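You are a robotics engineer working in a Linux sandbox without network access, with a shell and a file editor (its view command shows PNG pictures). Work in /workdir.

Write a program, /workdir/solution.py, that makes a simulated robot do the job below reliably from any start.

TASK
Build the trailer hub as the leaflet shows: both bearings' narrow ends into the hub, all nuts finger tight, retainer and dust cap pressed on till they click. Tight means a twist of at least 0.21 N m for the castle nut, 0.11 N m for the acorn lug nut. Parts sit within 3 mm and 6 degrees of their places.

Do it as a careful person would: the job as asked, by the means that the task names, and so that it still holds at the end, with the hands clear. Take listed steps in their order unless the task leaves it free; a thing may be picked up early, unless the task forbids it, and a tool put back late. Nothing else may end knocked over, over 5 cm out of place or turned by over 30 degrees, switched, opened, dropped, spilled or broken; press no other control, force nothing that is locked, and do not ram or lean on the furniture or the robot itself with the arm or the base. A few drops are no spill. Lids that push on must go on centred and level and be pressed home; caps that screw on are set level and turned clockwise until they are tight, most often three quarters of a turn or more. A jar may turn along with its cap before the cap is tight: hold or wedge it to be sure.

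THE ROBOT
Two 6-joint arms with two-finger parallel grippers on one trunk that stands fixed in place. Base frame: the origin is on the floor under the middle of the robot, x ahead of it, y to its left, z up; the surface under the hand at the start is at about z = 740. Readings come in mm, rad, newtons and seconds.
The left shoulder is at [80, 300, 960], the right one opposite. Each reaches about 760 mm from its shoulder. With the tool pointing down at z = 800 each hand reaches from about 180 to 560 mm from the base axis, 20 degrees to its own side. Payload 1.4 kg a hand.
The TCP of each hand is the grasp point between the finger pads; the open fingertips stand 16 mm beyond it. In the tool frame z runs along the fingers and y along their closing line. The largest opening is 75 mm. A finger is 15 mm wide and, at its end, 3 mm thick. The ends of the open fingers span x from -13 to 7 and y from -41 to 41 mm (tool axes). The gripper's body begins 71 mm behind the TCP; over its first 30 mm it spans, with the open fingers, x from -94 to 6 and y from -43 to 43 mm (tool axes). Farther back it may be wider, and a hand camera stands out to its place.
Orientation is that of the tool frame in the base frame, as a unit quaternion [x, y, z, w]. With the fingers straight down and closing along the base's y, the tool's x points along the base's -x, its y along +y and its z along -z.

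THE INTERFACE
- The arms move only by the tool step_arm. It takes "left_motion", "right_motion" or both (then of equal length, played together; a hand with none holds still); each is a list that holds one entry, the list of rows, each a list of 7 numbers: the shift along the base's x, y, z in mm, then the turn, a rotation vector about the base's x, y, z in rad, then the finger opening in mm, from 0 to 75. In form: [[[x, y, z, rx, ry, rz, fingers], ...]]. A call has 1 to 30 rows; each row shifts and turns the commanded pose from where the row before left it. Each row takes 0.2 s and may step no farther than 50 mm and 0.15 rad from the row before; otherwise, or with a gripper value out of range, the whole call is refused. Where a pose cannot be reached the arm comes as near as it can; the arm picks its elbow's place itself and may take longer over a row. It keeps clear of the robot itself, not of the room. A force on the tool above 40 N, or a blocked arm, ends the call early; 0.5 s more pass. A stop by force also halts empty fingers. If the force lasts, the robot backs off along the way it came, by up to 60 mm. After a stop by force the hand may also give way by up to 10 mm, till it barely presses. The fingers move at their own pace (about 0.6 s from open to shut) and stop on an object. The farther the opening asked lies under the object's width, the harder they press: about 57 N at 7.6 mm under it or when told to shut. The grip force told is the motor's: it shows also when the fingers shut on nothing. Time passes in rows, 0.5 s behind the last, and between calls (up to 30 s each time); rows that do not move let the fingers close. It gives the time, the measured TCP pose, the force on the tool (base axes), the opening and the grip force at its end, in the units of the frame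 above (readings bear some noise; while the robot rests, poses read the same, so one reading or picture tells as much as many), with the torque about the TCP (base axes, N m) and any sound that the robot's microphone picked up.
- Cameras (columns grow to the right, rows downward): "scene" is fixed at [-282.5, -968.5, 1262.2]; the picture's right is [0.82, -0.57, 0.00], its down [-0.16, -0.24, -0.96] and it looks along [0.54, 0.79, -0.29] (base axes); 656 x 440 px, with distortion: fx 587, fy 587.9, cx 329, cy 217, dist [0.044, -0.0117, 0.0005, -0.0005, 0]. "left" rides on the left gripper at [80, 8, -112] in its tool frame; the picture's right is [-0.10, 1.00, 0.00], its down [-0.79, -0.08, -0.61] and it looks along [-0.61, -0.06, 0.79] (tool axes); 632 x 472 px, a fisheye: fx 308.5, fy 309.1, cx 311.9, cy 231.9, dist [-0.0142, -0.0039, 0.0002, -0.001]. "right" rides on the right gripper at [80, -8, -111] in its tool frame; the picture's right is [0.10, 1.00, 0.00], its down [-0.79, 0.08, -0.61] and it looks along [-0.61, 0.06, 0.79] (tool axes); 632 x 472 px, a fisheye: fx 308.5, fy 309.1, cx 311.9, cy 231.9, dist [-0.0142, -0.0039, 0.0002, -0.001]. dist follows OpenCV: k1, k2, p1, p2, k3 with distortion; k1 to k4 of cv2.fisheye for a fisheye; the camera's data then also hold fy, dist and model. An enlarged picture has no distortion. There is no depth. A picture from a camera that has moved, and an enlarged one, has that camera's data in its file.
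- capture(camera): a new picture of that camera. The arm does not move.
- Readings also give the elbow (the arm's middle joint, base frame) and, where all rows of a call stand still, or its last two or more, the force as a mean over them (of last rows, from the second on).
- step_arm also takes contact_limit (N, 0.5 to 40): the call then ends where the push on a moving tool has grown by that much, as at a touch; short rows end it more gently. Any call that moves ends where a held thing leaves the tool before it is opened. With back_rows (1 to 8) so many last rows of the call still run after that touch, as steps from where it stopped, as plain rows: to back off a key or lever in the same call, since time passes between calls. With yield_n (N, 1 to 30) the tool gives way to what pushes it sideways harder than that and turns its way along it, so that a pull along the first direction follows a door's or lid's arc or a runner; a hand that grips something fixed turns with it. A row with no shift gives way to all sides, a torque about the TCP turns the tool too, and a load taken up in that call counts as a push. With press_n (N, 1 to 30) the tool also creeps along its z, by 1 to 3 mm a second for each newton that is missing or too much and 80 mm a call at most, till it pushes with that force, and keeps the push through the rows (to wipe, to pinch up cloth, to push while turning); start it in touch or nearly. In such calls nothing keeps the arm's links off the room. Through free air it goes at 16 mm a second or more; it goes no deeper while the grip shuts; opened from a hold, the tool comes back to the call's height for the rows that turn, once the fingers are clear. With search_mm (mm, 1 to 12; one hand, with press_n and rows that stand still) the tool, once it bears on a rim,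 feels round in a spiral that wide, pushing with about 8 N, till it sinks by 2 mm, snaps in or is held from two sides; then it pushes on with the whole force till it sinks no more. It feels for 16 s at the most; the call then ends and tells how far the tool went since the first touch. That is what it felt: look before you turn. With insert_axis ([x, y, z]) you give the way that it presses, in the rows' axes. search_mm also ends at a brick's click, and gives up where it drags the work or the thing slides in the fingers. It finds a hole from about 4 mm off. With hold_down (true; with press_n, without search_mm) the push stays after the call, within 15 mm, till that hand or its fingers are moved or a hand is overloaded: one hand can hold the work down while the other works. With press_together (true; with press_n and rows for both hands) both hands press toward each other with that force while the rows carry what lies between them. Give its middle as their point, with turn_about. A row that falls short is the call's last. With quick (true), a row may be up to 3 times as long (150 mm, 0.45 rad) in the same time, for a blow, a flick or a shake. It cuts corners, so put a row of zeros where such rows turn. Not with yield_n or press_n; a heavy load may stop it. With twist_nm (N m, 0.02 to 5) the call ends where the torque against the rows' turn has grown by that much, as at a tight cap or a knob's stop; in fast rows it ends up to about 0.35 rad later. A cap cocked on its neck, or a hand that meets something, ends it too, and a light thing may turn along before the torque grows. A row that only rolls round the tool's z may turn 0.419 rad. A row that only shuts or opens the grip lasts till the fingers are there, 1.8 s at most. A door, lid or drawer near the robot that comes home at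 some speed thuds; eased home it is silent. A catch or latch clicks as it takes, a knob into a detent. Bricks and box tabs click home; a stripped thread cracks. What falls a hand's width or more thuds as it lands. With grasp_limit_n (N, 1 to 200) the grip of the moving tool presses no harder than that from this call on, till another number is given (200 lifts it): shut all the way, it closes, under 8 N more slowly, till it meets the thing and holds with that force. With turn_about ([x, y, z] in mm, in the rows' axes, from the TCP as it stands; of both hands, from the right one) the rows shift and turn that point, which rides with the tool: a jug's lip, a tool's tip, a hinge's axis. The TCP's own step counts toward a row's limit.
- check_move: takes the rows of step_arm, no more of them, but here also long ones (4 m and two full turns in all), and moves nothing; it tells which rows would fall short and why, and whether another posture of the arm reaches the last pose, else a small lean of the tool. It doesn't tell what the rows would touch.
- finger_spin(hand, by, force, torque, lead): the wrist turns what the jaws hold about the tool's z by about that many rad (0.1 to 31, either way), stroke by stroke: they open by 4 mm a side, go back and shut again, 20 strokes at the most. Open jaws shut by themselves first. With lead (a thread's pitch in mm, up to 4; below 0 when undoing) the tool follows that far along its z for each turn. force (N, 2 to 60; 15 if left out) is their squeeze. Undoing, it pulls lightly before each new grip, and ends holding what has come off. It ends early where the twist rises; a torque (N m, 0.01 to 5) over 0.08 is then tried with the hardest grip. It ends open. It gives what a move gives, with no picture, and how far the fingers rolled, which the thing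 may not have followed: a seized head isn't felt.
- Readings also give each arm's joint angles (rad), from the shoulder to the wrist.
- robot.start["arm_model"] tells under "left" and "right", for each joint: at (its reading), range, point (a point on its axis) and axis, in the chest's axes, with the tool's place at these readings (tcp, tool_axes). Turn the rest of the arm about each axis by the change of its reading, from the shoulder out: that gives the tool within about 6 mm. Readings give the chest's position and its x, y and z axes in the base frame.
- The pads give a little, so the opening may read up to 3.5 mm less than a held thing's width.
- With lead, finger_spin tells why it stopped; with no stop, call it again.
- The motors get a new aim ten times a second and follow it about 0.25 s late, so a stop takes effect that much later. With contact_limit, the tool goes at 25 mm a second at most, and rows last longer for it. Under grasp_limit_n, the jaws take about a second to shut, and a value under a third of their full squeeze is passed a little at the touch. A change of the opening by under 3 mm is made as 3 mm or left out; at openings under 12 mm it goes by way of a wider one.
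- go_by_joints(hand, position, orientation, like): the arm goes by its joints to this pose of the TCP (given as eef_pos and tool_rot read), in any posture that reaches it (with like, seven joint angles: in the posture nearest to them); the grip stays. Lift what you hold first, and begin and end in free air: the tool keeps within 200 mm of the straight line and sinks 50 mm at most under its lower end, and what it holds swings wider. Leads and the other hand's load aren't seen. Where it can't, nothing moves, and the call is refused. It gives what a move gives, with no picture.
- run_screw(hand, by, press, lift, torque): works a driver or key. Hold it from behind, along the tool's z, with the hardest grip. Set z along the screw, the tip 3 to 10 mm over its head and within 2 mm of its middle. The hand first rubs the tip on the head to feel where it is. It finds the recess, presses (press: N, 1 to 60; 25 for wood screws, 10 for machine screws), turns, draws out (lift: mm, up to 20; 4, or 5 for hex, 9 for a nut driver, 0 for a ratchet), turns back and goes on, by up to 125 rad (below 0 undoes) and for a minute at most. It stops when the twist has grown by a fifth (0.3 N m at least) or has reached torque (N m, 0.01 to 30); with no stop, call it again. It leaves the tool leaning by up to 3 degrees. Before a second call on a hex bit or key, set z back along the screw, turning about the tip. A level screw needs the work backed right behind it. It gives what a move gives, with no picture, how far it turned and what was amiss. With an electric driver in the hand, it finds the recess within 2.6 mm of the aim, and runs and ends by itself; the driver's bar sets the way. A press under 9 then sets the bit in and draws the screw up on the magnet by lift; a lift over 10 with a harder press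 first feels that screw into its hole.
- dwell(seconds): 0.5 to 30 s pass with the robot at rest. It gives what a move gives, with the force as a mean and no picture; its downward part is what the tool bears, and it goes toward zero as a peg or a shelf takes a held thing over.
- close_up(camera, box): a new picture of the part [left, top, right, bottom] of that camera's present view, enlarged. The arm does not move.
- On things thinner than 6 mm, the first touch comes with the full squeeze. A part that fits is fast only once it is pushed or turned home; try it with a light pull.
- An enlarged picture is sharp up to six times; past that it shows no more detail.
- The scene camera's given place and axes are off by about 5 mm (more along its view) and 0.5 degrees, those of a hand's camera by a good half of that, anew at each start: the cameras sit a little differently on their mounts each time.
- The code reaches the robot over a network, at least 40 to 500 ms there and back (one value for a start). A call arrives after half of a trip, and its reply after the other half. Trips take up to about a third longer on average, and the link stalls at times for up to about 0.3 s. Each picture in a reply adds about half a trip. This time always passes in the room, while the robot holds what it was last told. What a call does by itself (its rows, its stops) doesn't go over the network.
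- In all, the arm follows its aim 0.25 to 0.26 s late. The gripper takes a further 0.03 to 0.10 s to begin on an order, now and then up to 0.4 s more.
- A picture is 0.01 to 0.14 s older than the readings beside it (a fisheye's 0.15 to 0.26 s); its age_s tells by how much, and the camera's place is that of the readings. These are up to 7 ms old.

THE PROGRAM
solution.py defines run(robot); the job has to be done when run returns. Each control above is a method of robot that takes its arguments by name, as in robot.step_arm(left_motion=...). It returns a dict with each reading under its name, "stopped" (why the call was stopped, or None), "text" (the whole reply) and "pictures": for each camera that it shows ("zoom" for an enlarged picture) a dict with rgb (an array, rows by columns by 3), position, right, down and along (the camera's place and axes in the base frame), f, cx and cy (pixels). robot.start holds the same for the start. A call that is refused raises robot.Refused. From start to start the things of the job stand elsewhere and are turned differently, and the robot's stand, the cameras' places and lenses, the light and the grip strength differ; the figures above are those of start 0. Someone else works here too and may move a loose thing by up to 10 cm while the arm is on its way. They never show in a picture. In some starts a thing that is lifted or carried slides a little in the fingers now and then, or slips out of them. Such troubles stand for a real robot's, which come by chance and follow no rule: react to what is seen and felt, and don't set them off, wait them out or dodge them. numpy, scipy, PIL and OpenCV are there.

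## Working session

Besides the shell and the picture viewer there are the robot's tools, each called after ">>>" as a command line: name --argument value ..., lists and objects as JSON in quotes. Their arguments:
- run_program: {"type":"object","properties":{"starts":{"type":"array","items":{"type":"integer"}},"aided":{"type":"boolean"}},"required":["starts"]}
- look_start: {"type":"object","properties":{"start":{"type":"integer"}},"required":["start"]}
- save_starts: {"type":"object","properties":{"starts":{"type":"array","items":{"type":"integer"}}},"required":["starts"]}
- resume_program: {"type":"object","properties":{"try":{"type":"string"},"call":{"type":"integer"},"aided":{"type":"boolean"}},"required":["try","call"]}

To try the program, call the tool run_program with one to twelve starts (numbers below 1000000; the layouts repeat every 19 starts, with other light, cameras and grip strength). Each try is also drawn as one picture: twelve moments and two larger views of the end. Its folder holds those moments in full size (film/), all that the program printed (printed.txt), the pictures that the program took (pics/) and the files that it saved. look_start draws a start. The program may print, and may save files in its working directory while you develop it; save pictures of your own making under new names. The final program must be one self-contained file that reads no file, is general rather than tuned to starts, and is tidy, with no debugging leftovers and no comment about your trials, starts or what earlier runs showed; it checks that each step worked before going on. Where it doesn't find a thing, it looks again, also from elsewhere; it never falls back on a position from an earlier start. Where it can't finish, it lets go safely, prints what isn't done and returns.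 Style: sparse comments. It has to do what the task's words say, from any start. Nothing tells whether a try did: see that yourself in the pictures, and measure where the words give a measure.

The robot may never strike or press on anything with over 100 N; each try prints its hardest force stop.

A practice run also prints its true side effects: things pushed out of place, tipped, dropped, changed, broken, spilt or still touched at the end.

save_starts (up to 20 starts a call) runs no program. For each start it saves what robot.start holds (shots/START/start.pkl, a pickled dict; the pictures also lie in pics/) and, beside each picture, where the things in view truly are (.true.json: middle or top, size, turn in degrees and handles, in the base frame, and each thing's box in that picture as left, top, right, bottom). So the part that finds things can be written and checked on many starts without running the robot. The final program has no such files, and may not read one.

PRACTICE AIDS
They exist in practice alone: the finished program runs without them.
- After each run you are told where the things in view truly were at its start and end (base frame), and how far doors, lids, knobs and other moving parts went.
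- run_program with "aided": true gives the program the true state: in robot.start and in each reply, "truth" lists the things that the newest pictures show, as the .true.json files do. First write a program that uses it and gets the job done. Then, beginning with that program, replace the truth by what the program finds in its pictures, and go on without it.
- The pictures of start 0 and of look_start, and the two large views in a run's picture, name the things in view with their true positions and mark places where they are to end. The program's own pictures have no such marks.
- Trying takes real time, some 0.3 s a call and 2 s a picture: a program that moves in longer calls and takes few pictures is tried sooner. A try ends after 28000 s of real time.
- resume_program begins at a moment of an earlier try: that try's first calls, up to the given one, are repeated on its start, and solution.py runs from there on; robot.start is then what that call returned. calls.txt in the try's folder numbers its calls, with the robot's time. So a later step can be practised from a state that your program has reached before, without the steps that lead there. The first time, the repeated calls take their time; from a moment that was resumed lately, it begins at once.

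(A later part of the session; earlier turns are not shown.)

```bash
cd /workdir && cat src/4_arm.py src/5_room.py src/6_job.py
```

```text
# ---------------------------------------------------------------- arms

DOWN = np.diag([-1.0, 1, -1])
PINCH = np.array([2.0, 0, 11])
LOWEST = np.array([-2.58, -1.53, 0.04, -1.53, 0.04, -2.05])
HIGHEST = np.array([3.01, 2.05, 3.05, 1.53, 3.10, 2.05])
STIFFNESS = np.array([75, 75, 75, 20, 10, 10])
SAG = np.array([0, 2, 3, 0, 0, 0]) / 1000
LINKS = np.array([[0, 0, 0], [20, 0, 0], [0, 0, 264], [245, 0, 60], [74, 0, 0], [0, 0, 0]])
AXES = (2, 1, 1, 1, 2, 0)
PARKED = np.array([-0.5, -0.35, 1.6, 0.9, 1.57, 0])


class Trouble(Exception):
    """A step did not go as meant and has to be taken up anew."""


def about(axis, a):
    R, i, j = np.zeros(np.shape(a) + (3, 3)), (axis + 1) % 3, (axis + 2) % 3
    R[..., axis, axis], R[..., j, i], R[..., i, j] = 1, np.sin(a), -np.sin(a)
    R[..., i, i] = R[..., j, j] = np.cos(a)
    return R


def shoulder(side):
    return np.array([60, 300 * side, 960.0])


def senses(side):
    return np.array([-side, 1, 1, 1, side, -side])


def frames(side, q):
    """The place and axes of each joint and, last, of the tool; q may hold many postures."""
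    turns = (q - np.array([0, 0, 1, 0, 1, 0]) * np.pi / 2) * senses(side)
    chain = [(shoulder(side), np.eye(3))]
    for k, (link, axis) in enumerate(zip(LINKS, AXES)):
        p, R = chain[-1]
        chain.append((p + R @ link, R @ about(axis, turns[..., k])))
    p, R = chain[-1]
    return chain[1:] + [(p + R @ [166.3, 0, -44], R @ about(1, np.pi / 2))]


def forward(side, q):
    return Pose(*frames(side, q)[-1])


def jacobian(side, q, point):
    joints = frames(side, q)[:6]
    axes = np.array([R[:, axis] * sense for (_, R), axis, sense in zip(joints, AXES, senses(side))])
    return np.hstack([np.cross(axes, point - np.array([p for p, _ in joints])), axes]).T


def friction(side, q):
    """How far each joint lags behind its aim; the more, the more of the gripper's weight it bears."""
    lever = abs(jacobian(side, q, forward(side, q) @ [-40, 0, -100])[2])
    return ([5.3, 0, 12, 9.8, 7.3, 9.4] + lever * [0, 0.054, 0.016, 0.07, 0.3, 0]) / 1000


def inverse(side, pose):
    """The joint angles for a tool pose; out of reach, the elbow's angle falls below its range."""
    w = pose @ [-44, 0, -166.3] - shoulder(side)
    yaw = math.atan2(w[1], w[0])
    M = about(2, -yaw) @ pose.R @ about(1, -np.pi / 2)
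    pitch = math.atan2(-M[2, 0], M[0, 0])
    x, z = math.hypot(w[0], w[1]) - 20 - 74 * math.cos(pitch), w[2] + 74 * math.sin(pitch)
    forearm = math.hypot(245, 60)
    cos = (x * x + z * z - 264 ** 2 - forearm ** 2) / (2 * 264 * forearm)
    bend = math.acos(max(cos, -1)) if cos < 1 else -math.acosh(cos)
    lift = math.atan2(x, z) - math.atan2(forearm * math.sin(bend), 264 + forearm * math.cos(bend))
    elbow = bend + math.atan2(60, 245)
    return np.array([-side * yaw, lift, elbow, pitch - lift - elbow + np.pi / 2,
                     side * math.asin(np.clip(M[1, 0], -1, 1)) + np.pi / 2, -side * math.atan2(-M[1, 2], M[1, 1])])


def ease(q):
    """How far a posture is from the joints' stops, the stretched elbow and the folded wrist."""
    low, high = np.maximum(LOWEST, [-9, -0.65, 0.42, -9, 0.3, -9]), np.minimum(HIGHEST, [9, 9, 9, 9, 2.84, 9])
    return np.minimum(q - low, high - q).min(-1)


def tool_axes(heading, lean):
    """Pointing down and, by lean, out toward heading; the camera stays behind."""
    return about(2, heading) @ about(1, -lean) @ DOWN


def between(a, b, step=25.0):
    d, r = b.p - a.p, rotvec(b.R @ a.R.T)
    n = int(max(np.linalg.norm(d) / step, np.linalg.norm(r) / 0.12)) + 1
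    return [Pose(a.p + t * d, turn(t * r) @ a.R) for t in np.arange(1, n + 1) / n]


def camera_of(data):
    u, _, v = np.linalg.svd(np.array([data["right"], data["down"], data["along"]]).T)
    return Pose(data["position"], u @ v)


class Hand:
    """One arm with its gripper and camera. Its aims lead the joints by as much as friction holds them back."""

    def __init__(self, robot, name):
        self.robot, self.name, self.side = robot, name, 1 if name == "left" else -1
        self.reply, self.lens = robot.start, robot.start["pictures"][name]
        self.read = np.delete(self.reply[name + "_joint angles"], 2)
        self.offsets, self.local, self.heard = np.zeros(6), np.zeros(6), []
        self.mount = self.given = forward(self.side, self.read).inv @ camera_of(self.lens)
        self.aim, self.adrift = self.read, True
        self.opening, self.held, self.hold = 75.0, None, None

    @property
    def q(self):
        return self.read + self.offsets + self.local

    @property
    def pose(self):
        return forward(self.side, self.q)

    @property
    def width(self):
        return self.reply[self.name + "_gripper_width"]

    @property  #dev
    def force(self):  #dev
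        return np.array(self.reply[self.name + "_ft_force"])  #dev

    @property
    def part(self):
        return self.pose @ self.hold

    def register(self, seen, known):
        """Bend the joints' offsets, for the work at this spot, so that a point is seen where it is known to be."""
        self.local = self.local + np.linalg.solve(jacobian(self.side, self.q, seen), np.r_[known - seen, 0, 0, 0])

    def balanced(self, q, force=np.zeros(3), point=PINCH):
        """The aim at which the arm rests at a posture with its load, and bears on a point with a force."""
        tool = forward(self.side, q)
        torque = jacobian(self.side, q, tool @ point)[:3].T @ force
        if self.held:
            torque += jacobian(self.side, q, tool @ self.hold @ (self.held.kind.middle * Z))[2] * self.held.kind.weight
        return q - self.offsets - self.local - SAG + torque / 1000 / STIFFNESS

    def call(self, control, **arguments):
        try:
            self.reply = getattr(self.robot, control)(**arguments)
        except self.robot.Refused as refusal:
            raise Trouble(str(refusal))
        self.read = np.delete(self.reply[self.name + "_joint angles"], 2)
        self.heard += [line for line in self.reply["text"].splitlines() if line.startswith("heard")]
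        odd = [l for l in self.reply['text'].splitlines() if not l.startswith(('time_s', 'left_', 'right_', 'chest', 'truth', 'left joints allow', 'right joints allow'))]  #dev
        if odd: log('   !', odd)  #dev

    def send(self, aims, **options):
        rows, a, pace = [], forward(self.side, self.aim), 3 if options.get("quick") else 1
        before = self.read  #dev
        for aim in aims:
            b = forward(self.side, aim)
            d, r = b.p - a.p, rotvec(b.R @ a.R.T)
            n = int(max(np.linalg.norm(d) / 49, np.linalg.norm(r) / 0.148) / pace) + 1
            rows += [[*(d / n).tolist(), *(r / n).tolist(), float(self.opening)]] * n
            a = b
        for k in range(0, len(rows), 30):
            self.call("step_arm", **{self.name + "_motion": [rows[k:k + 30]]}, **options)
            if self.reply["stopped"] or "short" in self.reply["text"]:
                self.aim, self.adrift = self.read, True
                raise Trouble(self.reply["stopped"] or "the arm fell short")
        import devtools; devtools.moved(self, before, aims)  #dev
        self.aim = np.array(aims[-1])

    def anchor(self):
        """In free air, make the commanded pose known again."""
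        if self.adrift:
            aim = self.balanced(self.q)
            pose = forward(self.side, aim)
            with contextlib.suppress(Trouble):
                self.call("go_by_joints", hand=self.name, position=pose.p.tolist(),
                          orientation=Rotation.from_matrix(pose.R).as_quat().tolist(), like=np.insert(aim, 2, 0).tolist())
                self.aim, self.adrift = aim, False

    def follow(self, postures, wait=0, rest=2, force=np.zeros(3), **options):
        last, way, aims = self.q, np.zeros(6), []
        for q in postures:
            moves = abs(q - last) > 0.0015
            way, last = np.where(moves, np.sign(q - last), way), np.where(moves, q, last)
            aims.append(np.clip(self.balanced(q, force) + way * friction(self.side, q), LOWEST, HIGHEST))
        self.send([self.balanced(self.q)] * wait + aims + aims[-1:] * rest, **options)

    def line(self, goal, step=25.0, **options):
        postures = [inverse(self.side, pose) for pose in between(self.pose, goal, step)]
        if ease(np.array(postures)).min() < -0.1:
            raise Trouble("out of reach")
        self.follow(postures, **options)

    def settle(self, goal, point=PINCH, weights=(1, 1, 0.5), rounds=5):
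        """Trim the pose with as few joints as will do, for each that moves stops a little astray."""
        scale, extra = np.array([*weights, 45, 45, 25]), np.zeros(6)
        for _ in range(rounds):
            pose = self.pose
            miss = scale * np.r_[goal @ point - pose @ point, rotvec(goal.R @ pose.R.T)]
            J = scale[:, None] * jacobian(self.side, self.q, pose @ point)
            best = (miss @ miss - 0.15, np.zeros(6))
            for used in itertools.product((0, 1), repeat=6):
                step = np.linalg.lstsq(J * used, miss, rcond=None)[0]
                scatter = (J * used * (0.0013 + 0.08 * abs(step))) ** 2
                best = min(best, (((miss - J @ step) ** 2).sum() + scatter.sum(), step), key=lambda b: b[0])
            step = best[1]
            log('   settle', miss, step * 1e3)  #dev
            if abs(step).max() < 1e-6:
                return
            q = self.q + step
            self.send([self.balanced(q) + extra + friction(self.side, q) * np.tanh(step / 0.002)] * 2)
            extra = np.clip(extra + np.where(abs(step) > 0.002, 0.7 * (q - self.q), 0), -0.015, 0.015)

    def push(self, force, point):
        """Bear down on something with a force."""
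        give = np.linalg.solve(jacobian(self.side, self.q, self.pose @ point), np.r_[-Z, 0, 0, 0])
        start, end = self.aim, self.balanced(self.q, -force * Z, point) + friction(self.side, self.q) * np.tanh(give / 0.0007)
        self.send([(start + end) / 2, end, end, end])

    def drift(self, point):
        """How a point of the tool moves, and the tool turns, for each mm that the shoulder alone lowers it."""
        column = jacobian(self.side, self.q, self.pose @ point)[:, 1]
        return column / -column[2]

    def dip(self, depth, point, force=2.0):
        """Go down by the shoulder alone, so that no other joint strays."""
        joint = np.eye(6)[1]
        step = joint * depth / -jacobian(self.side, self.q, self.pose @ point)[2, 1]
        lead = joint * (friction(self.side, self.q) + 0.001)
        self.send([self.balanced(self.q + share * step, -force * Z, point) + lead for share in (0.5, 1, 1, 1)])

    def relax(self):
        self.send([self.balanced(self.q)])

    def grip(self, opening, squeeze=200):
        self.opening = float(np.clip(opening, 0, 75))
        self.send([self.aim] * 3, grasp_limit_n=squeeze)

    @property
    def eye(self):
        return self.pose @ self.mount

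    def look(self, *spots):
        """A picture: the whole view, or enlarged to take in the spots (point, radius)."""
        if spots:
            view, corners = Picture(self.lens, self.eye), []
            for point, radius in spots:
                half = view.f[0] * radius / np.linalg.norm(point - view.pose.p)
                corners += [view.project(point) + half, view.project(point) - half]
            size = np.array(view.rgb.shape[1::-1])
            low = np.clip(np.min(corners, 0), 0, size - 60)
            box = [*low, *np.clip(np.max(corners, 0), low + 60, size)]
        if spots and max(box[2] - box[0], box[3] - box[1]) < 380:
            reply = self.robot.close_up(camera=self.name, box=[int(b) for b in box])
        else:
            reply = self.robot.capture(camera=self.name)
        data = reply["pictures"].get("zoom") or reply["pictures"][self.name]
        self.read = inverse(self.side, camera_of(data) @ self.given.inv)
        import devtools; devtools.keep(dict(data=data, side=self.side, read=self.read, offsets=self.offsets + self.local, mount=(self.mount.p, self.mount.R), width=self.width, truth=reply.get('truth'), t=self.reply['time_s'])); self.truth = reply.get('truth')  #dev
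        return Picture(data, self.eye)


# ---------------------------------------------------------------- things and free room

class Kind:
    def __init__(self, name, shape, radius, height, width=None, pinch=6.0, sides=0, grain=0.25, gain=1.0, weight=0.0):
        self.name, self.shape, self.radius, self.height = name, shape, radius, height
        self.width, self.pinch, self.sides, self.grain, self.gain = width or 2 * radius, pinch, sides, grain, gain
        self.middle, self.span, self.weight = height / 2, math.hypot(radius, height / 2), weight

    def spins(self, pose):
        """The poses that look different when the thing is turned about its axis."""
        return [pose @ Pose(R=about(2, a)) for a in (np.arange(6) * np.pi / 3 / self.sides if self.sides else [0.0])]

    def nearest(self, pose, like):
        """Of the poses that look the same, the one most like another."""
        if not self.sides:
            return Pose(pose.p, swing(like.axis, pose.axis) @ like.R)
        return max((pose @ Pose(R=about(2, 2 * np.pi * k / self.sides)) for k in range(self.sides)),
                   key=lambda same: same.R[:, 0] @ like.R[:, 0])

    def posed(self, centre, axis, spin=0.0):
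        """The pose with this middle and axis; unspun, its y is level."""
        R = about(2, bearing_of(axis)) @ about(1, angle(axis, Z)) @ about(2, spin)
        return Pose(centre - self.middle * R[:, 2], R)

    def rise(self, axis):
        """How high the middle lies over the lowest point."""
        return self.middle * abs(axis[2]) + min(self.radius, self.width / 2 + 0.3) * math.hypot(*axis[:2])


def upended(shape, height):
    return [Lathe(np.vstack([piece.a, piece.b[-1:]])[::-1] * [1, -1] + [0, height], faint=(5, 6, 7))
            for piece in shape]


seal = Kind("grease seal", SEAL, 25, 9.6)
inner = Kind("inner bearing", BEARING, 21.4, 14.6)
outer = Kind("outer bearing", upended(BEARING, 14.6), 21.4, 14.6, pinch=14.5)
hub = Kind("hub", HUB, 72, 75, width=57.8, pinch=63, sides=5, grain=0.45, weight=7)
washer = Kind("washer", WASHER, 18.5, 2.9, pinch=3)
castle = Kind("castle nut", CASTLE, 16.5, 16.2, width=28.6, pinch=8, sides=6, grain=0.2)
retainer = Kind("retainer", RETAINER, 19.9, 14.6, pinch=10)
cap = Kind("dust cap", CAP, 27.5, 36, width=49, pinch=20)
lug = Kind("lug nut", LUG, 11, 34.7, width=19.1, pinch=20, sides=6, grain=0.2, gain=1.8)
stand = Kind("stand", STAND, 96, 149.3, sides=2, grain=0.5)
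board = Kind("board", BOARD, 177, 18, sides=1, grain=1.0)


class Thing:
    def __init__(self, kind, pose):
        self.kind, self.pose = kind, pose

    @property
    def centre(self):
        return self.pose @ (self.kind.middle * Z)

    def solids(self):
        kind, axis, p, yaw = self.kind, self.pose.axis, self.pose.p, bearing_of(self.pose.R[:, 0])
        if kind is stand:
            return [solid(p, 0, 10, (60, 75), yaw), solid(p, 0, 52, (24, 24), yaw), solid(p + 44 * Z, 0, 7, (39, 39), yaw),
                    solid(p, 23.2, 58), solid(p, 19.1, 68), solid(p, 12.5, 131), solid(p, 9.4, 149.3),
                    *(solid(self.pose @ [x, y, 0], 6, 15) for x, y in rectangle(49.3, 64.3))]
        if kind is board:
            return [solid(p, 0, 10, (130, 120), yaw), solid(self.pose @ [85, 10, 0], 0, 18, (5, 13), yaw),
                    *(solid(self.pose @ [x, y, 0], 6, 18) for x, y in PEGS)]
        if kind is hub and axis[2] > 0.97:
            return [solid(p, 29, 75), solid(p + 44 * Z, 72, 9), *(solid(top - 18 * Z, 6.5, 18) for top in self.pose @ STUDS)]
        level, rise = math.hypot(*axis[:2]), kind.rise(axis)
        if level > 0.8:
            return [solid(self.centre - rise * Z, 0, 2 * rise, (kind.middle, kind.radius), bearing_of(axis))]
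        radius = kind.width / 2 if kind is cap and self.pose.p[2] > TABLE + 100 else kind.radius
        return [solid(self.centre - rise * Z, radius + kind.middle * level / 2, 2 * rise)]


def solid(foot, radius, height, half=(0, 0), yaw=0.0):
    """An upright box with rounded corners."""
    return [*foot[:2], math.cos(yaw), math.sin(yaw), *half, radius, foot[2], foot[2] + height]


def gaps(balls, solids):
    """The least room between each set of balls (x, y, z, radius) and the solids or the table."""
    x, y, z, radius = np.moveaxis(balls[..., None].astype(np.float32), -2, 0)
    cx, cy, c, s, a, b, r, z0, z1 = np.array(solids, np.float32).T
    u, v = abs((x - cx) * c + (y - cy) * s) - a, abs((y - cy) * c - (x - cx) * s) - b
    out = np.hypot(u.clip(0), v.clip(0)) + np.maximum(u, v).clip(None, 0) - r
    over = np.maximum(z0 - z, z - z1)
    distance = np.hypot(out.clip(0), over.clip(0)) + np.maximum(out, over).clip(None, 0)
    return (distance - radius).min((-1, -2))


def gripper_balls(side, opening):
    rows = ((14.8, -5.5, 3, 1.5), (8, -10, 3, 2.2), (0, -16, 4, 2.9), (-12, -25, 4, 4.5), (-27, -37, 4, 6.5),
            (-45, -58, 4, 8.5), (-62, -84, 5, 10))
    return np.array([(x, way * (opening / 2 + r), z, r) for z, back, n, r in rows
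                     for x in np.linspace(back, 7.3 - r, n) for way in (1, -1)]
                    + [(x, y, -70, 9) for x in np.linspace(-85, -2, 6) for y in np.linspace(-34, 34, 7)]
                    + [(-44, 0, -112, 34), (-44, 0, -166, 42), (80, 8 * side, -111, 19)]
                    + [(x, 4 * side, -111, 8) for x in (5, 25, 45)])


def part_balls(kind, hold):
    rings = [(29, 0), (29, 30), (72, 48), (50, 48)] if kind is hub else [(kind.radius, 0), (kind.radius, kind.height)]
    points = [(x, y, z) for radius, z in rings for x, y in polygon(radius, 14 if kind is hub else 8)]
    return np.c_[hold @ (points + [(0, 0, 0)]), np.zeros(len(points) + 1)]


def arm_balls(side, postures, tool):
    chain = frames(side, np.atleast_2d(postures))
    (elbow, _), (wrist, _), (p, R) = chain[2], chain[3], chain[-1]
    forearm = elbow[:, None] + np.linspace(0, 1, 6)[:, None] * (wrist - elbow)[:, None]
    points = np.concatenate([p[:, None] + tool[:, :3] @ R.transpose(0, 2, 1), forearm], 1)
    return np.dstack([points, np.tile(np.r_[tool[:, 3], [45] * 6], (len(points), 1))])


def sweep(corners, step=0.05):
    """Postures along straight joint moves from corner to corner."""
    return np.vstack([np.linspace(a, b, int(abs((b - a) * [2, 2, 2, 1, 1, 1]).max() / step) + 2)[1:]
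                      for a, b in zip(corners, corners[1:])])


# ---------------------------------------------------------------- the workplace

class Bench:
    """What is known of the table, and the moves that go by it."""

    def __init__(self, robot):
        self.left, self.right = self.hands = Hand(robot, "left"), Hand(robot, "right")
        self.things, self.mounted, self.sightings = [], [], []
        self.stand = self.board = self.hub = self.started = self.mat = None
        self.debug = []  #dev
        self.fixtures = [solid([0, 0, 0], 0, TABLE, (2000, 2000)), solid([0, 0, 0], 0, 860, (174, 440)),
                         solid([0, 0, 0], 70, 1600), solid([60, 300, 0], 75, 1060), solid([60, -300, 0], 75, 1060)]
        self.unknown = [solid([500, 150, 0], 0, 900, (300, 560)), solid([760, 150, 0], 0, 1010, (90, 700))]
        self.random, self.setbacks = np.random.default_rng(0), 0
        import devtools; devtools.D.clock = lambda: max(h.reply['time_s'] for h in self.hands)  #dev

    def solids(self, hand, skip=(), planning=True):
        """What a hand has to keep clear of; in a plan, the other arm has made way."""
        other = self.right if hand is self.left else self.left
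        bulk = np.array([(0, 0, -10, 50), (-44, 0, -85, 75), (-44, 0, -166, 45), (70, 0, -111, 30)])
        balls = arm_balls(other.side, PARKED if planning else other.q, bulk)[0]
        things = [t for t in (*self.things, *self.mounted, self.stand, self.board, None if planning else self.started)
                  if t and t not in skip and t is not hand.held]
        return (self.fixtures + self.unknown + [s for thing in things for s in thing.solids()]
                + [solid(ball[:3] - ball[3] * Z, ball[3], 2 * ball[3]) for ball in balls])

    def room(self, hand, postures, opening=None, skip=(), laden=True, planning=True):
        tool = gripper_balls(hand.side, max(hand.opening, hand.width) if opening is None else opening)
        if laden and hand.held:
            tool = np.vstack([tool, part_balls(hand.held.kind, hand.hold)])
        balls, solids = arm_balls(hand.side, postures, tool), np.array(self.solids(hand, skip, planning))
        low, high = (balls[..., :3] - balls[..., 3:]).min((0, 1)), (balls[..., :3] + balls[..., 3:]).max((0, 1))
        size = (np.hypot(solids[:, 4], solids[:, 5]) + solids[:, 6] + 40)[:, None]
        near = ((solids[:, :2] + size > low[:2]) & (solids[:, :2] - size < high[:2])).all(1) & (solids[:, 8] > low[2] - 40)
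        near[0] = True
        return gaps(balls, solids[near]).clip(None, 40)

    def travel(self, hand, goal):
        """Go to a pose by a way that keeps well clear of everything."""
        hand.local = np.zeros(6)
        start, end = hand.q, inverse(hand.side, goal)
        ends = self.room(hand, [start, end], planning=False) - 2
        best = None
        for attempt in range(600):
            corners = [start, *(self.detour(hand, a, b, attempt) for a, b in ((start, end), (end, start))), end]
            path = sweep(corners if attempt else [start, end])
            if (best is None or len(path) < len(best)) and ease(path).min() > min(0, ease(start), ease(end)) - 0.01:
                tips, slope = frames(hand.side, path)[-1][0], 0.2 / (1 + attempt / 150)
                need = np.minimum(*(min(e, 12) + slope * np.linalg.norm(tips - p, axis=1)
                                    for e, p in zip(ends, (hand.pose.p, goal.p)))).clip(None, 10 + 100 * slope)
                if (self.room(hand, path, planning=False) >= need).all():
                    best, last = path, min(attempt * 2, attempt + 10) if best is None else last
            if best is not None and attempt >= last:
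                log('  travel', hand.name, goal.p, 'attempts', attempt, 'n', len(best))  #dev
                hand.anchor()
                stride = 1 if hand.held and hand.held.kind is hub else 2
                return hand.follow(best[::-stride][::-1])
        raise Trouble("no free way")

    def detour(self, hand, q, other, boldness):
        """A posture to pass on leaving one for another: raised, or drawn back along the tool."""
        chance, size = self.random, min(1 + boldness / 20, 6)
        if boldness % 2:
            lift = [0, -0.15, -0.1, 0.25, 0, 0] * chance.uniform(0, size, 6) + chance.normal(0, min(boldness / 500, 0.3), 6)
            return q + chance.uniform(0, 0.35) * (other - q) + lift
        pose = forward(hand.side, q)
        way = chance.uniform() * Z - chance.uniform() * pose.axis + chance.normal(0, size / 12, 3)
        return inverse(hand.side, pose.shifted(unit(way) * chance.uniform(10, 30) * size))

    def make_way(self, hand):
        """Draw the other arm back and to its side."""
        other = self.right if hand is self.left else self.left
        parked = forward(other.side, PARKED)
        if np.linalg.norm(other.pose.p - parked.p) > 40:
            self.travel(other, parked)

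    def ground(self, point):
        """The height of the table, the board, its rib or the stand's plate under a point."""
        for thing, middle, half, height in ((self.board, (85, 10), (9, 13), 18), (self.board, 0, (130, 120), 10),
                                            (self.stand, 0, (60, 75), 10)):
            if thing and (abs((thing.pose.inv @ point)[:2] - middle) < half).all():
                return TABLE + height
        return TABLE


    def uneven(self, point, radius):
        """Whether a thing at a point may lean on an edge, a peg or a screw."""
        bumps = [thing.pose @ [x, y, 0] for thing, places in ((self.board, PEGS), (self.stand, rectangle(49.3, 64.3))) if thing
                 for x, y in places]
        return (any(self.ground(point + [x, y, 0]) != self.ground(point) for x, y in polygon(radius + 5, 16))
                or any(np.linalg.norm((bump - point)[:2]) < radius + 9 for bump in bumps))
```

```bash
cd /workdir && cat src/6b_survey.py
```

```text
# ---------------------------------------------------------------- looking round

GRID = np.dstack(np.meshgrid(np.arange(170, 800, 2.0), np.arange(-420, 700, 2.0), [TABLE + 8], indexing="ij"))
LOOKOUTS = [(330, -260), (570, -240), (450, -120), (330, -20), (570, 60), (330, 230), (570, 400), (330, 500)]
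PARTS = [seal, inner, outer, hub, washer, castle, retainer, cap] + 5 * [lug]


def plan_view(hand, picture):
    """The table as seen from straight above, and where the picture shows it past the fingers."""
    rgb, known = picture.sample(GRID, 2)
    ray = (GRID - picture.pose.p) @ picture.pose.R @ hand.mount.R.T
    return rgb, known & (ray[..., 0] > -0.53 * ray[..., 2])


def disc(size):
    return cv2.getStructuringElement(cv2.MORPH_ELLIPSE, (size, size))


def grown(mask, size):
    return cv2.dilate(mask.astype(np.uint8), disc(size)) > 0


def shrunk(mask, size):
    return ~grown(~mask, size)


def opened(mask, size):
    return grown(shrunk(mask, size), size)


def blobs(mask, least):
    count, labels, stats, _ = cv2.connectedComponentsWithStats(mask.astype(np.uint8))
    return [labels == k for k in sorted(range(1, count), key=lambda k: -stats[k, 4]) if stats[k, 4] >= least]


def hull_of(cells):
    corners = cv2.convexHull(np.clip(cells, -5000, 5000).round().astype(np.int32)[:, ::-1])
    return cv2.fillConvexPoly(np.zeros(GRID.shape[:2], np.uint8), corners, 1) > 0


def cell_of(points):
    return (points - GRID[0, 0])[..., :2] / 2


def on_ray(eye, points, height):
    return eye + (points - eye) * ((height - eye[2]) / np.minimum(points[..., 2:] - eye[2], -1))


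def shadow(solids, eye):
    """The cells of the plan view that solids cover as seen from eye."""
    mask = np.zeros(GRID.shape[:2], bool)
    for x, y, c, s, a, b, r, *heights in solids:
        rim = [(u + a * np.sign(u), v + b * np.sign(v)) for u, v in polygon(r + 0.01, 12, 0.1)]
        points = np.array([(x + c * u - s * v, y + s * u + c * v, z) for u, v in rim for z in heights])
        mask |= hull_of(cell_of(on_ray(eye, points, TABLE + 8)))
    return mask


def hues(rgb):
    """How much redder than blue, and how much greener than either."""
    r, g, b = np.moveaxis(np.log(rgb + 8.0), -1, 0)
    return r - b, g - np.maximum(r, b)


def green_plate(rgb, known):
    """About where the stand's plate lies, going by its near edge."""
    green = opened(known & (hues(rgb)[1] > 0.08) & (GRID[..., 1] > -200) & (GRID[..., 0] < 680), 5)
    for blob in blobs(grown(green, 21), 900):
        x, y, _ = GRID[blob & green].T
        return np.array([x.min() + 60, (y.min() + y.max()) / 2, TABLE])


def axes_at(tilts, count):
    return [about(2, 2 * np.pi * k / count) @ about(1, tilt * DEGREE) @ Z
            for tilt in tilts for k in range(count if tilt % 180 else 1)]


def ways_to_lie(kind, oddness):
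    """The axes and spins of a part that lies plainly (0), leans on an edge (1) or has tumbled (2)."""
    if kind is lug:
        return [(axis, np.pi / 6 * (abs(axis[2]) < 0.9)) for axis in axes_at(([92], [0, 68, 114], [180, 45])[oddness], 24)]
    tumbled = [] if kind is outer else [90] if kind in (seal, inner, washer) else [90, 180]
    axes = axes_at(([0], [14, 29], tumbled)[oddness], (1, 8, 16)[oddness])
    return [(axis, spin * DEGREE) for axis in axes for spin in ((0, 15, 30, 45) if kind is castle else (0,))]


def evidence(patch, shape, pose, others):
    """By how many mm a shape's edges that show in the patch outweigh those that do not."""
    points, tangents = outline_of(shape, pose, patch.pose.p, others)
    if len(points) < 12:
        return -99.0
    uv, normal, _ = patch.project(pose @ points, tangents @ pose.R.T)
    g = patch.profiles(uv, normal, np.arange(-2, 2.1, 0.5))
    peak = g[:, 2:-2].max(1)
    apart = (uv[:, None] - uv) * patch.grain
    crowd = np.exp(-(apart ** 2).sum(2) / 18 - (apart * normal[:, None]).sum(2) ** 2 / 0.7).sum(1) / 7.5
    return float(((edginess(peak) * (peak >= 0.97 * g.max(1)) - 0.33) / crowd * patch.covers(uv)).sum())


class Survey(Bench):
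    def viewpoint(self, hand, point, distance, slant, heading):
        """The tool pose that shows a point from a distance, slant away from the vertical."""
        R = tool_axes(heading, slant - 13 * DEGREE)
        return Pose(point - distance * tool_axes(heading, slant)[:, 2] - R @ hand.mount.p, R)

    def usable(self, hand, pose):
        q = inverse(hand.side, pose)
        return ease(q) > 0.03 and self.room(hand, q)[0] > 25

    def overlook(self, hand, point, distance=400, aside=0.0, slant=0):
        """Bring the camera over a point, about as asked, and take in the whole view."""
        self.make_way(hand)
        point = np.array([*point[:2], TABLE + 10])
        ahead = bearing_of(point - shoulder(hand.side))
        views = itertools.product(range(220, 700, 40), range(12, 64, 6), np.arange(-5, 6) * 0.3)
        for far, tilt, turned in sorted(views, key=lambda v: abs(v[0] - distance) / 5 + abs(v[1] - slant) + 18 * abs(v[2] - aside)):
            pose = self.viewpoint(hand, point, far, tilt * DEGREE, ahead + turned)
            if self.usable(hand, pose):
                hand.opening = 75.0
                self.travel(hand, pose)
                return hand.look()
        raise Trouble("no view of the table")

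    def hand_for(self, point):
        return self.left if point[1] > -10 else self.right

    @staticmethod
    def screens(hand):
        """What hides a part of the view: the fingers and what they hold."""
        return [(fingers(hand.width), hand.pose)] + ([(hand.held.kind.shape, hand.part)] if hand.held else [])

    @staticmethod
    def fix_camera(hand, pictures):
        """Find where the camera truly sits from the fingertips, which stay put while the table passes."""
        rgb = np.median([picture.rgb for picture in pictures], 0).astype(np.uint8)
        kind = Kind("fingers", fingers(75), 45, 10, grain=0.3)
        guesses = [Pose(unit(hand.mount.p) * depth) for depth in np.arange(-14, 14.1, 2)]
        pose, score = locate(Picture({**hand.lens, "rgb": rgb}, hand.mount), kind, guesses, 10, (5, 0.002), tries=5)
        log('camera', hand.name, pose.p, score)  #dev
        hand.mount = pose.inv @ hand.mount

    def sight_landmark(self, hand, read, picture, thing, reach):
        """Look for the stand or the board in a picture, and note how it lay to the tool."""
        tool, ray = picture.pose @ hand.mount.inv, unit(thing.centre - picture.pose.p)
        guesses = [thing.pose.shifted(0.75 * depth * ray).turned(about(2, a))
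                   for depth in np.arange(-reach, reach + 1, 8) for a in ((0, -0.06, 0.06) if reach > 20 else (0,))]
        pose, score = locate(picture, thing.kind, guesses, reach, (8, 0.04), [(fingers(75), tool)])
        log('  seen', thing.kind.name, hand.name, pose and pose.p - thing.pose.p, score)  #dev
        if score > 0.45:
            self.sightings.append((hand, read, thing, tool.inv @ pose))
            self.calibrate(hand)
        return score > 0.45

    def calibrate(self, hand):
        """Fit an arm's joint offsets to its sightings; the left arm's also fix the places of what it saw."""
        sightings = [sighting[1:] for sighting in self.sightings if sighting[0] is hand]
        loose = [thing for thing in (self.stand, self.board) if thing and hand is self.left]

        def place(x):
            for thing, (px, py, yaw) in zip(loose, x[6:].reshape(-1, 3)):
                thing.pose = Pose([px, py, TABLE], about(2, yaw))

        def misfit(x):
            place(x)
            parts = [x[:6] / 0.03, (x - start)[6:] / 100]
            for read, thing, seen in sightings:
                pose, middle = forward(hand.side, read + x[:6]) @ seen, thing.kind.middle * Z
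                blur = np.linalg.norm(seen.p - hand.mount.p) / 200
                parts += [(pose @ middle - thing.centre) / blur, rotvec(pose.R @ thing.pose.R.T) / blur / 0.004]
            return np.concatenate(parts)

        start = np.concatenate([hand.offsets, *([*t.pose.p[:2], bearing_of(t.pose.R[:, 0])] for t in loose)])
        fit = least_squares(misfit, start, loss="soft_l1", x_scale=[0.01] * 6 + [3, 3, 0.01] * len(loose))
        hand.offsets = fit.x[:6]
        place(fit.x)
        log('calibrate', hand.name, np.degrees(fit.x[:6]), fit.x[6:], 'rms', np.sqrt((fit.fun[len(start):].reshape(-1, 6) ** 2).mean(0)))  #dev

    def find_stand(self, hand):
        points = [self.stand.pose.p if self.stand else (480, 200), (440, 80), (470, 330), (560, 200), (370, 200)] * 3
        for _ in range(15):
            point = points.pop(0)
            plate = green_plate(*plan_view(hand, self.overlook(hand, point)))
            if plate is not None and np.linalg.norm(plate[:2] - point[:2]) > 70:
                points.insert(0, plate)
            elif plate is not None:
                if hand is self.left:
                    self.stand = Thing(stand, Pose(plate))
                if self.sight_landmark(hand, hand.read, hand.look((plate + 70 * Z, 165)), self.stand, 64):
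                    return
        raise Trouble("cannot find the stand")

    def study_stand(self, hand, count):
        """Look at the stand from postures as unlike as can be."""
        chance, seen = self.random, [hand.q]
        for _ in range(count):
            poses = (self.viewpoint(hand, self.stand.centre, chance.uniform(230, 330 if hand is self.left else 600),
                                    chance.uniform(18, 60) * DEGREE, chance.uniform(-1.8, 1.8)) for _ in range(300))
            poses = list(itertools.islice((pose for pose in poses if self.usable(hand, pose)), 20))
            if poses:
                self.travel(hand, max(poses, key=lambda pose: min(
                    np.linalg.norm((inverse(hand.side, pose) - q) * [1, 2, 2, 1, 1, 0.4]) for q in seen)))
                picture = hand.look((self.stand.centre, 135))
                if self.sight_landmark(hand, hand.read, picture, self.stand, 32 if len(seen) < 3 else 16):
                    seen.append(hand.q)

    def get_bearings(self):
        """Find the stand, the board and the table's edges, and how the arms and their cameras truly sit."""
        for hand in self.hands:
            hand.anchor()
            hand.line(hand.pose.shifted([0, 0, 950 - hand.pose.p[2]]))
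        views = []
        for point in LOOKOUTS:
            hand = self.hand_for(point)
            picture = self.overlook(hand, point)
            views.append((hand, hand.read, picture))
        for hand, count in ((self.left, 6), (self.right, 2)):
            self.fix_camera(hand, [picture for who, _, picture in views if who is hand])
            self.find_stand(hand)
            self.study_stand(hand, count)
        self.find_board(views)
        self.chart(*self.mosaic(views))

    def mosaic(self, views):
        """How much warmer in colour than the mat each cell is, by the steepest view of it, and which were seen."""
        warmth, steepest = np.zeros(GRID.shape[:2]), np.full(GRID.shape[:2], 0.45)
        for hand, read, picture in views:
            picture.pose = forward(hand.side, read + hand.offsets) @ hand.mount
            rgb, known = plan_view(hand, picture)
            steep = known * -unit(GRID - picture.pose.p)[..., 2]
            warm = hues(rgb)[0]
            warmth = np.where(steep > steepest, warm - np.percentile(warm[known], 15), warmth)
            steepest = np.maximum(steepest, steep)
        return warmth, steepest > 0.45

    def find_board(self, views):
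        wood = opened(self.mosaic(views)[0] > 0.62, 25)
        for blob in blobs(wood, 5000)[:1]:
            (x, y), _, yaw = cv2.minAreaRect(GRID[blob][:, :2].astype(np.float32))
            self.board = Thing(board, Pose([x, y, TABLE], about(2, ((yaw + 45) % 90 - 135) * DEGREE)))
            for hand in self.hands:
                for point in (self.board.centre, self.board.centre + 30 * X):
                    picture = self.overlook(hand, point, 440, self.random.uniform(-0.5, 0.5))
                    views.append((hand, hand.read, picture))
                    self.sight_landmark(hand, hand.read, picture, self.board, 32)

    def chart(self, warmth, known):
        """Mark out the mat and the leaflet, and see where the hub lies."""
        mat = opened(known & (warmth < 0.2), 9)
        self.mat = hull_of(np.argwhere(np.any(blobs(mat, 3000), 0)))
        overhead = np.array([400, 0, 1e5])
        grey = known & ~mat & ~shadow([s for t in (self.stand, self.board) if t for s in t.solids()], overhead)
        depth = cv2.distanceTransform((grey & self.mat).astype(np.uint8), cv2.DIST_L2, 5) * (GRID[..., 0] < 660)
        peaks = np.argwhere((depth == cv2.dilate(depth, disc(61))) & (depth > 15))
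        for i, j in sorted(peaks, key=lambda peak: peak[0] / 10 - depth[tuple(peak)])[:4]:
            if self.find_hub(GRID[i, j]):
                grey &= np.linalg.norm((GRID - self.things[-1].centre)[..., :2], axis=-1) > 100
                break
        self.unknown = []
        for blob in blobs(opened(grey & grown(self.mat, 41) & (GRID[..., 0] > 560) & (abs(GRID[..., 1] - 170) < 480), 31), 2000)[:1]:
            front = np.array([GRID[column.argmax(), j] for j, column in enumerate(blob.T) if column.any()])
            lines = [(about(2, a), front @ about(2, a)) for a in np.arange(-25, 26) * DEGREE]
            R, local = max(lines, key=lambda line: (line[1][:, 0] < np.percentile(line[1][:, 0], 10) + 6).sum())
            foot = local[local[:, 0] < np.percentile(local[:, 0], 10) + 14]
            x, y, half = np.median(foot[:, 0]) - 5, (foot[0, 1] + foot[-1, 1]) / 2, 445 - min(np.ptp(foot[:, 1]), 420) / 2
            self.unknown = [solid(R @ [x + 100 + 14 * k, y, TABLE], 0, 40 * k + 40, (100 - 14 * k, half), bearing_of(R[:, 0]))
                            for k in range(7)]
            log('leaflet', R @ [x + 100, y, 0], bearing_of(R[:, 0]) / DEGREE, half)  #dev

    def find_hub(self, point):
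        hand = self.hand_for(point)
        picture = self.overlook(hand, point)
        guesses = hub.spins(Pose([*point[:2], self.ground(point)]))
        pose, score = locate(picture, hub, guesses, 70, (8, 0.06), self.screens(hand))
        if score > 0.3:
            picture = hand.look((pose @ (45 * Z), 110))
            pose, score = locate(picture, hub, hub.spins(pose), 10, (6, 0.06), self.screens(hand))
        log('hub?', point, pose and pose.p, score)  #dev
        if score > 0.5:
            self.things.append(self.grounded(Thing(hub, pose), picture.pose.p))
        return score > 0.5

    def grounded(self, thing, eye):
        """Slide a thing along its line of sight till it rests on what is under it."""
        centre, axis = thing.centre, thing.pose.axis
        for level in (Z, -Z):
            if angle(axis, level) < (5 if self.uneven(centre, thing.kind.span) else 12) * DEGREE:
                thing.pose, axis = thing.pose.turned(swing(axis, level), centre), level
        downhill = unit(axis * [1, 1, 0]) * np.sign(axis[2])
        if thing.kind is lug:
            downhill *= -14 * (abs(axis[2]) > 0.15)
        else:
            downhill *= 0.8 * thing.kind.radius * (abs(axis[2]) > 0.6)
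        height = self.ground(centre + downhill) + thing.kind.rise(axis)
        if abs(height - centre[2]) < 16:
            thing.pose = thing.pose.shifted(on_ray(eye, centre, height) - centre)
        return thing

    def oddities(self, hand, picture, passed):
        """The cells in good view whose colour is not that of the mat, the board, the plate or a known thing."""
        rgb, known = plan_view(hand, picture)
        eye, (warmth, green) = picture.pose.p, hues(rgb)
        plate, wood = (shadow(t.solids()[:1] if t else [], eye) for t in (self.stand, self.board))
        hidden = shadow(self.stand.solids()[1:] + self.unknown + [s for t in self.things + self.mounted for s in t.solids()], eye)
        known &= shrunk(self.mat, 13) & ~grown(hidden, 7) & (unit(GRID - eye)[..., 2] < -0.62) & ~passed
        bare = known & ~plate & ~wood
        if bare.sum() < 200:
            return known & False
        warmth -= np.median(warmth[bare])
        plain = (((warmth < 0.16) & ~shrunk(plate | wood, 9)) | ((green > 0.03) & grown(plate, 9))
                 | ((warmth > 0.56) & (warmth < 1.2) & grown(wood, 9)))
        rim = grown(plate | wood, 9) & ~shrunk(plate | wood, 9)
        return known & (opened(~plain, 5) | (opened(~plain, 3) & ~rim) | ((green > 0.08) & ~grown(plate, 9)))

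    def identify(self, hand, picture, spot, kinds, floor=None):
        """The part, of some kinds, that a picture shows near a spot of the plan view, and the evidence for it."""
        eye, floor, fits = picture.pose.p, floor or self.ground(spot), [(0.0, None)]
        others = self.screens(hand) + [(t.kind.shape, t.pose) for t in [self.stand, *self.mounted, *self.things]
                                       if t.kind.height > 40 and np.linalg.norm(t.centre - spot) < 260]
        patches = {gain: [Patch(picture, spot, 52, grain, gain) for grain in (0.7, 0.3)] for gain in {k.gain for k in kinds}}

        def attempt(kind, guesses, reach, count, doubt):
            coarse, fine = patches[kind.gain]
            hits = [hit for guess in guesses for hit in search(coarse, kind.shape, guess, reach, others[:1])]
            for _, prior in sorted(hits, key=lambda hit: -hit[0])[:count]:
                pose = refine(coarse, kind.shape, prior, prior, (3, 0.1), others, (4, 3, 2, 2))
                pose = refine(fine, kind.shape, pose, prior, (3, 0.1), others, (4, 3, 2))
                fits.append((evidence(fine, kind.shape, pose, others) - doubt, Thing(kind, pose)))
                self.debug.append((round(fits[-1][0]), kind.name, oddness))  #dev
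            return max(fits, key=lambda fit: fit[0])

        for oddness, enough in enumerate((70, 45, 35)):
            for kind in kinds:
                guesses = [kind.posed(on_ray(eye, spot, floor + kind.rise(axis) - 4 * (oddness == 1)), axis, spin)
                           for axis, spin in ways_to_lie(kind, oddness)]
                weight, thing = attempt(kind, guesses, 20, 6 if kind is lug else 3, 6 * (oddness > 0))
            if weight > enough and (oddness or not self.uneven(thing.centre, thing.kind.span)):
                break
        if thing and thing.kind is lug:
            heading = bearing_of(thing.pose.axis)
            guesses = [lug.posed(thing.centre, about(2, heading + a) @ [1, 0, -0.04], spin)
                       for a in (-0.15, 0, 0.15, 3, 3.14, 3.3) for spin in (np.pi / 6, 0)]
            weight, thing = attempt(lug, guesses, 8, 8, 0)
        if thing: trace(thing.kind.name, patches[thing.kind.gain][1], [(thing.kind.shape, thing.pose, others)], weight)  #dev
        return weight, thing

    def lacking(self, known=None):
        """The kinds of part that are not among some things, or all that are known; a bearing may lie either way up."""
        count = collections.Counter(inner if kind is outer else kind for kind in PARTS)
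        count.subtract(inner if t.kind is outer else t.kind for t in (self.things + self.mounted if known is None else known))
        return [kind for kind in dict.fromkeys(PARTS) if count[inner if kind is outer else kind] > 0]

    def take_fix(self, hand, picture):
        """Make the hand's reckoning agree with the nearest landmark in a whole view."""
        for thing in sorted(filter(None, (self.board, self.hub or self.stand)), key=lambda t: angle(t.centre - picture.pose.p, hand.pose.axis)):
            if angle(thing.centre - picture.pose.p, hand.pose.axis) < 0.75:
                pose, score = locate(picture, thing.kind, [thing.pose], 24, (5, 0.015), self.screens(hand), tries=2)
                if score > 0.5:
                    hand.register(pose @ (thing.kind.middle * Z), thing.centre)
                    log('  fix', thing.kind.name, pose @ (thing.kind.middle * Z) - thing.centre, score)  #dev
                    picture.pose = hand.eye
                    return

    def scan(self, hand, picture):
        """Name whatever unknown things a whole view shows."""
        self.take_fix(hand, picture)
        passed, kinds = np.zeros(GRID.shape[:2], bool), [kind for kind in self.lacking(self.mounted) if kind is not hub]
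        for _ in range(14):
            found = blobs(shrunk(grown(self.oddities(hand, picture, passed), 9), 9), 40)
            if not found or not self.lacking():
                return
            cells = GRID[found[0]]
            far = cells[np.linalg.norm(cells - cells.mean(0), axis=1).argmax()]
            spot = cells[np.linalg.norm(cells - far, axis=1) < 68].mean(0)
            weight, thing = self.identify(hand, hand.look((spot, 60)), spot, kinds)
            sure = thing and weight > (28 if thing.kind in self.lacking() else 50)
            if sure:
                self.note(self.grounded(thing, picture.pose.p))
            passed |= np.linalg.norm(GRID - spot, axis=-1) < (8 if sure else 26)

    def note(self, thing):
        """Keep a thing in mind, in place of what was believed of its spot and, if there is but one, of its kind."""
        log('found', thing.kind.name, thing.centre, 'tilt', angle(thing.pose.axis, Z) / DEGREE)  #dev
        single = thing.kind not in (inner, outer, lug)
        self.things = [other for other in self.things if np.linalg.norm(thing.centre - other.centre) > 16
                       and not (single and other.kind is thing.kind)] + [thing]

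    def survey(self, first=()):
        """Look over the table, from ever other sides, till every part is accounted for."""
        chance = self.random
        views = [(point, 330, aside, 0) for point in first for aside in (0, -0.9, 0.9)] + [(point, 400, 0, 0) for point in LOOKOUTS]
        for _ in range(2):
            views += [(self.stand.centre + [30, 0, 0], 320, aside, 30) for aside in (-1.5, 1.5, 0)]
            views += [(point + chance.uniform(-60, 60, 2), 350, chance.uniform(-1.2, 1.2), 25) for point in np.array(LOOKOUTS)]
        for point, distance, aside, slant in views:
            if not self.lacking():
                break
            hand = self.hand_for(point)
            if hub in self.lacking():
                self.find_hub(np.array([*point[:2], TABLE]))
            self.scan(hand, self.overlook(hand, point, distance, aside, slant))
```

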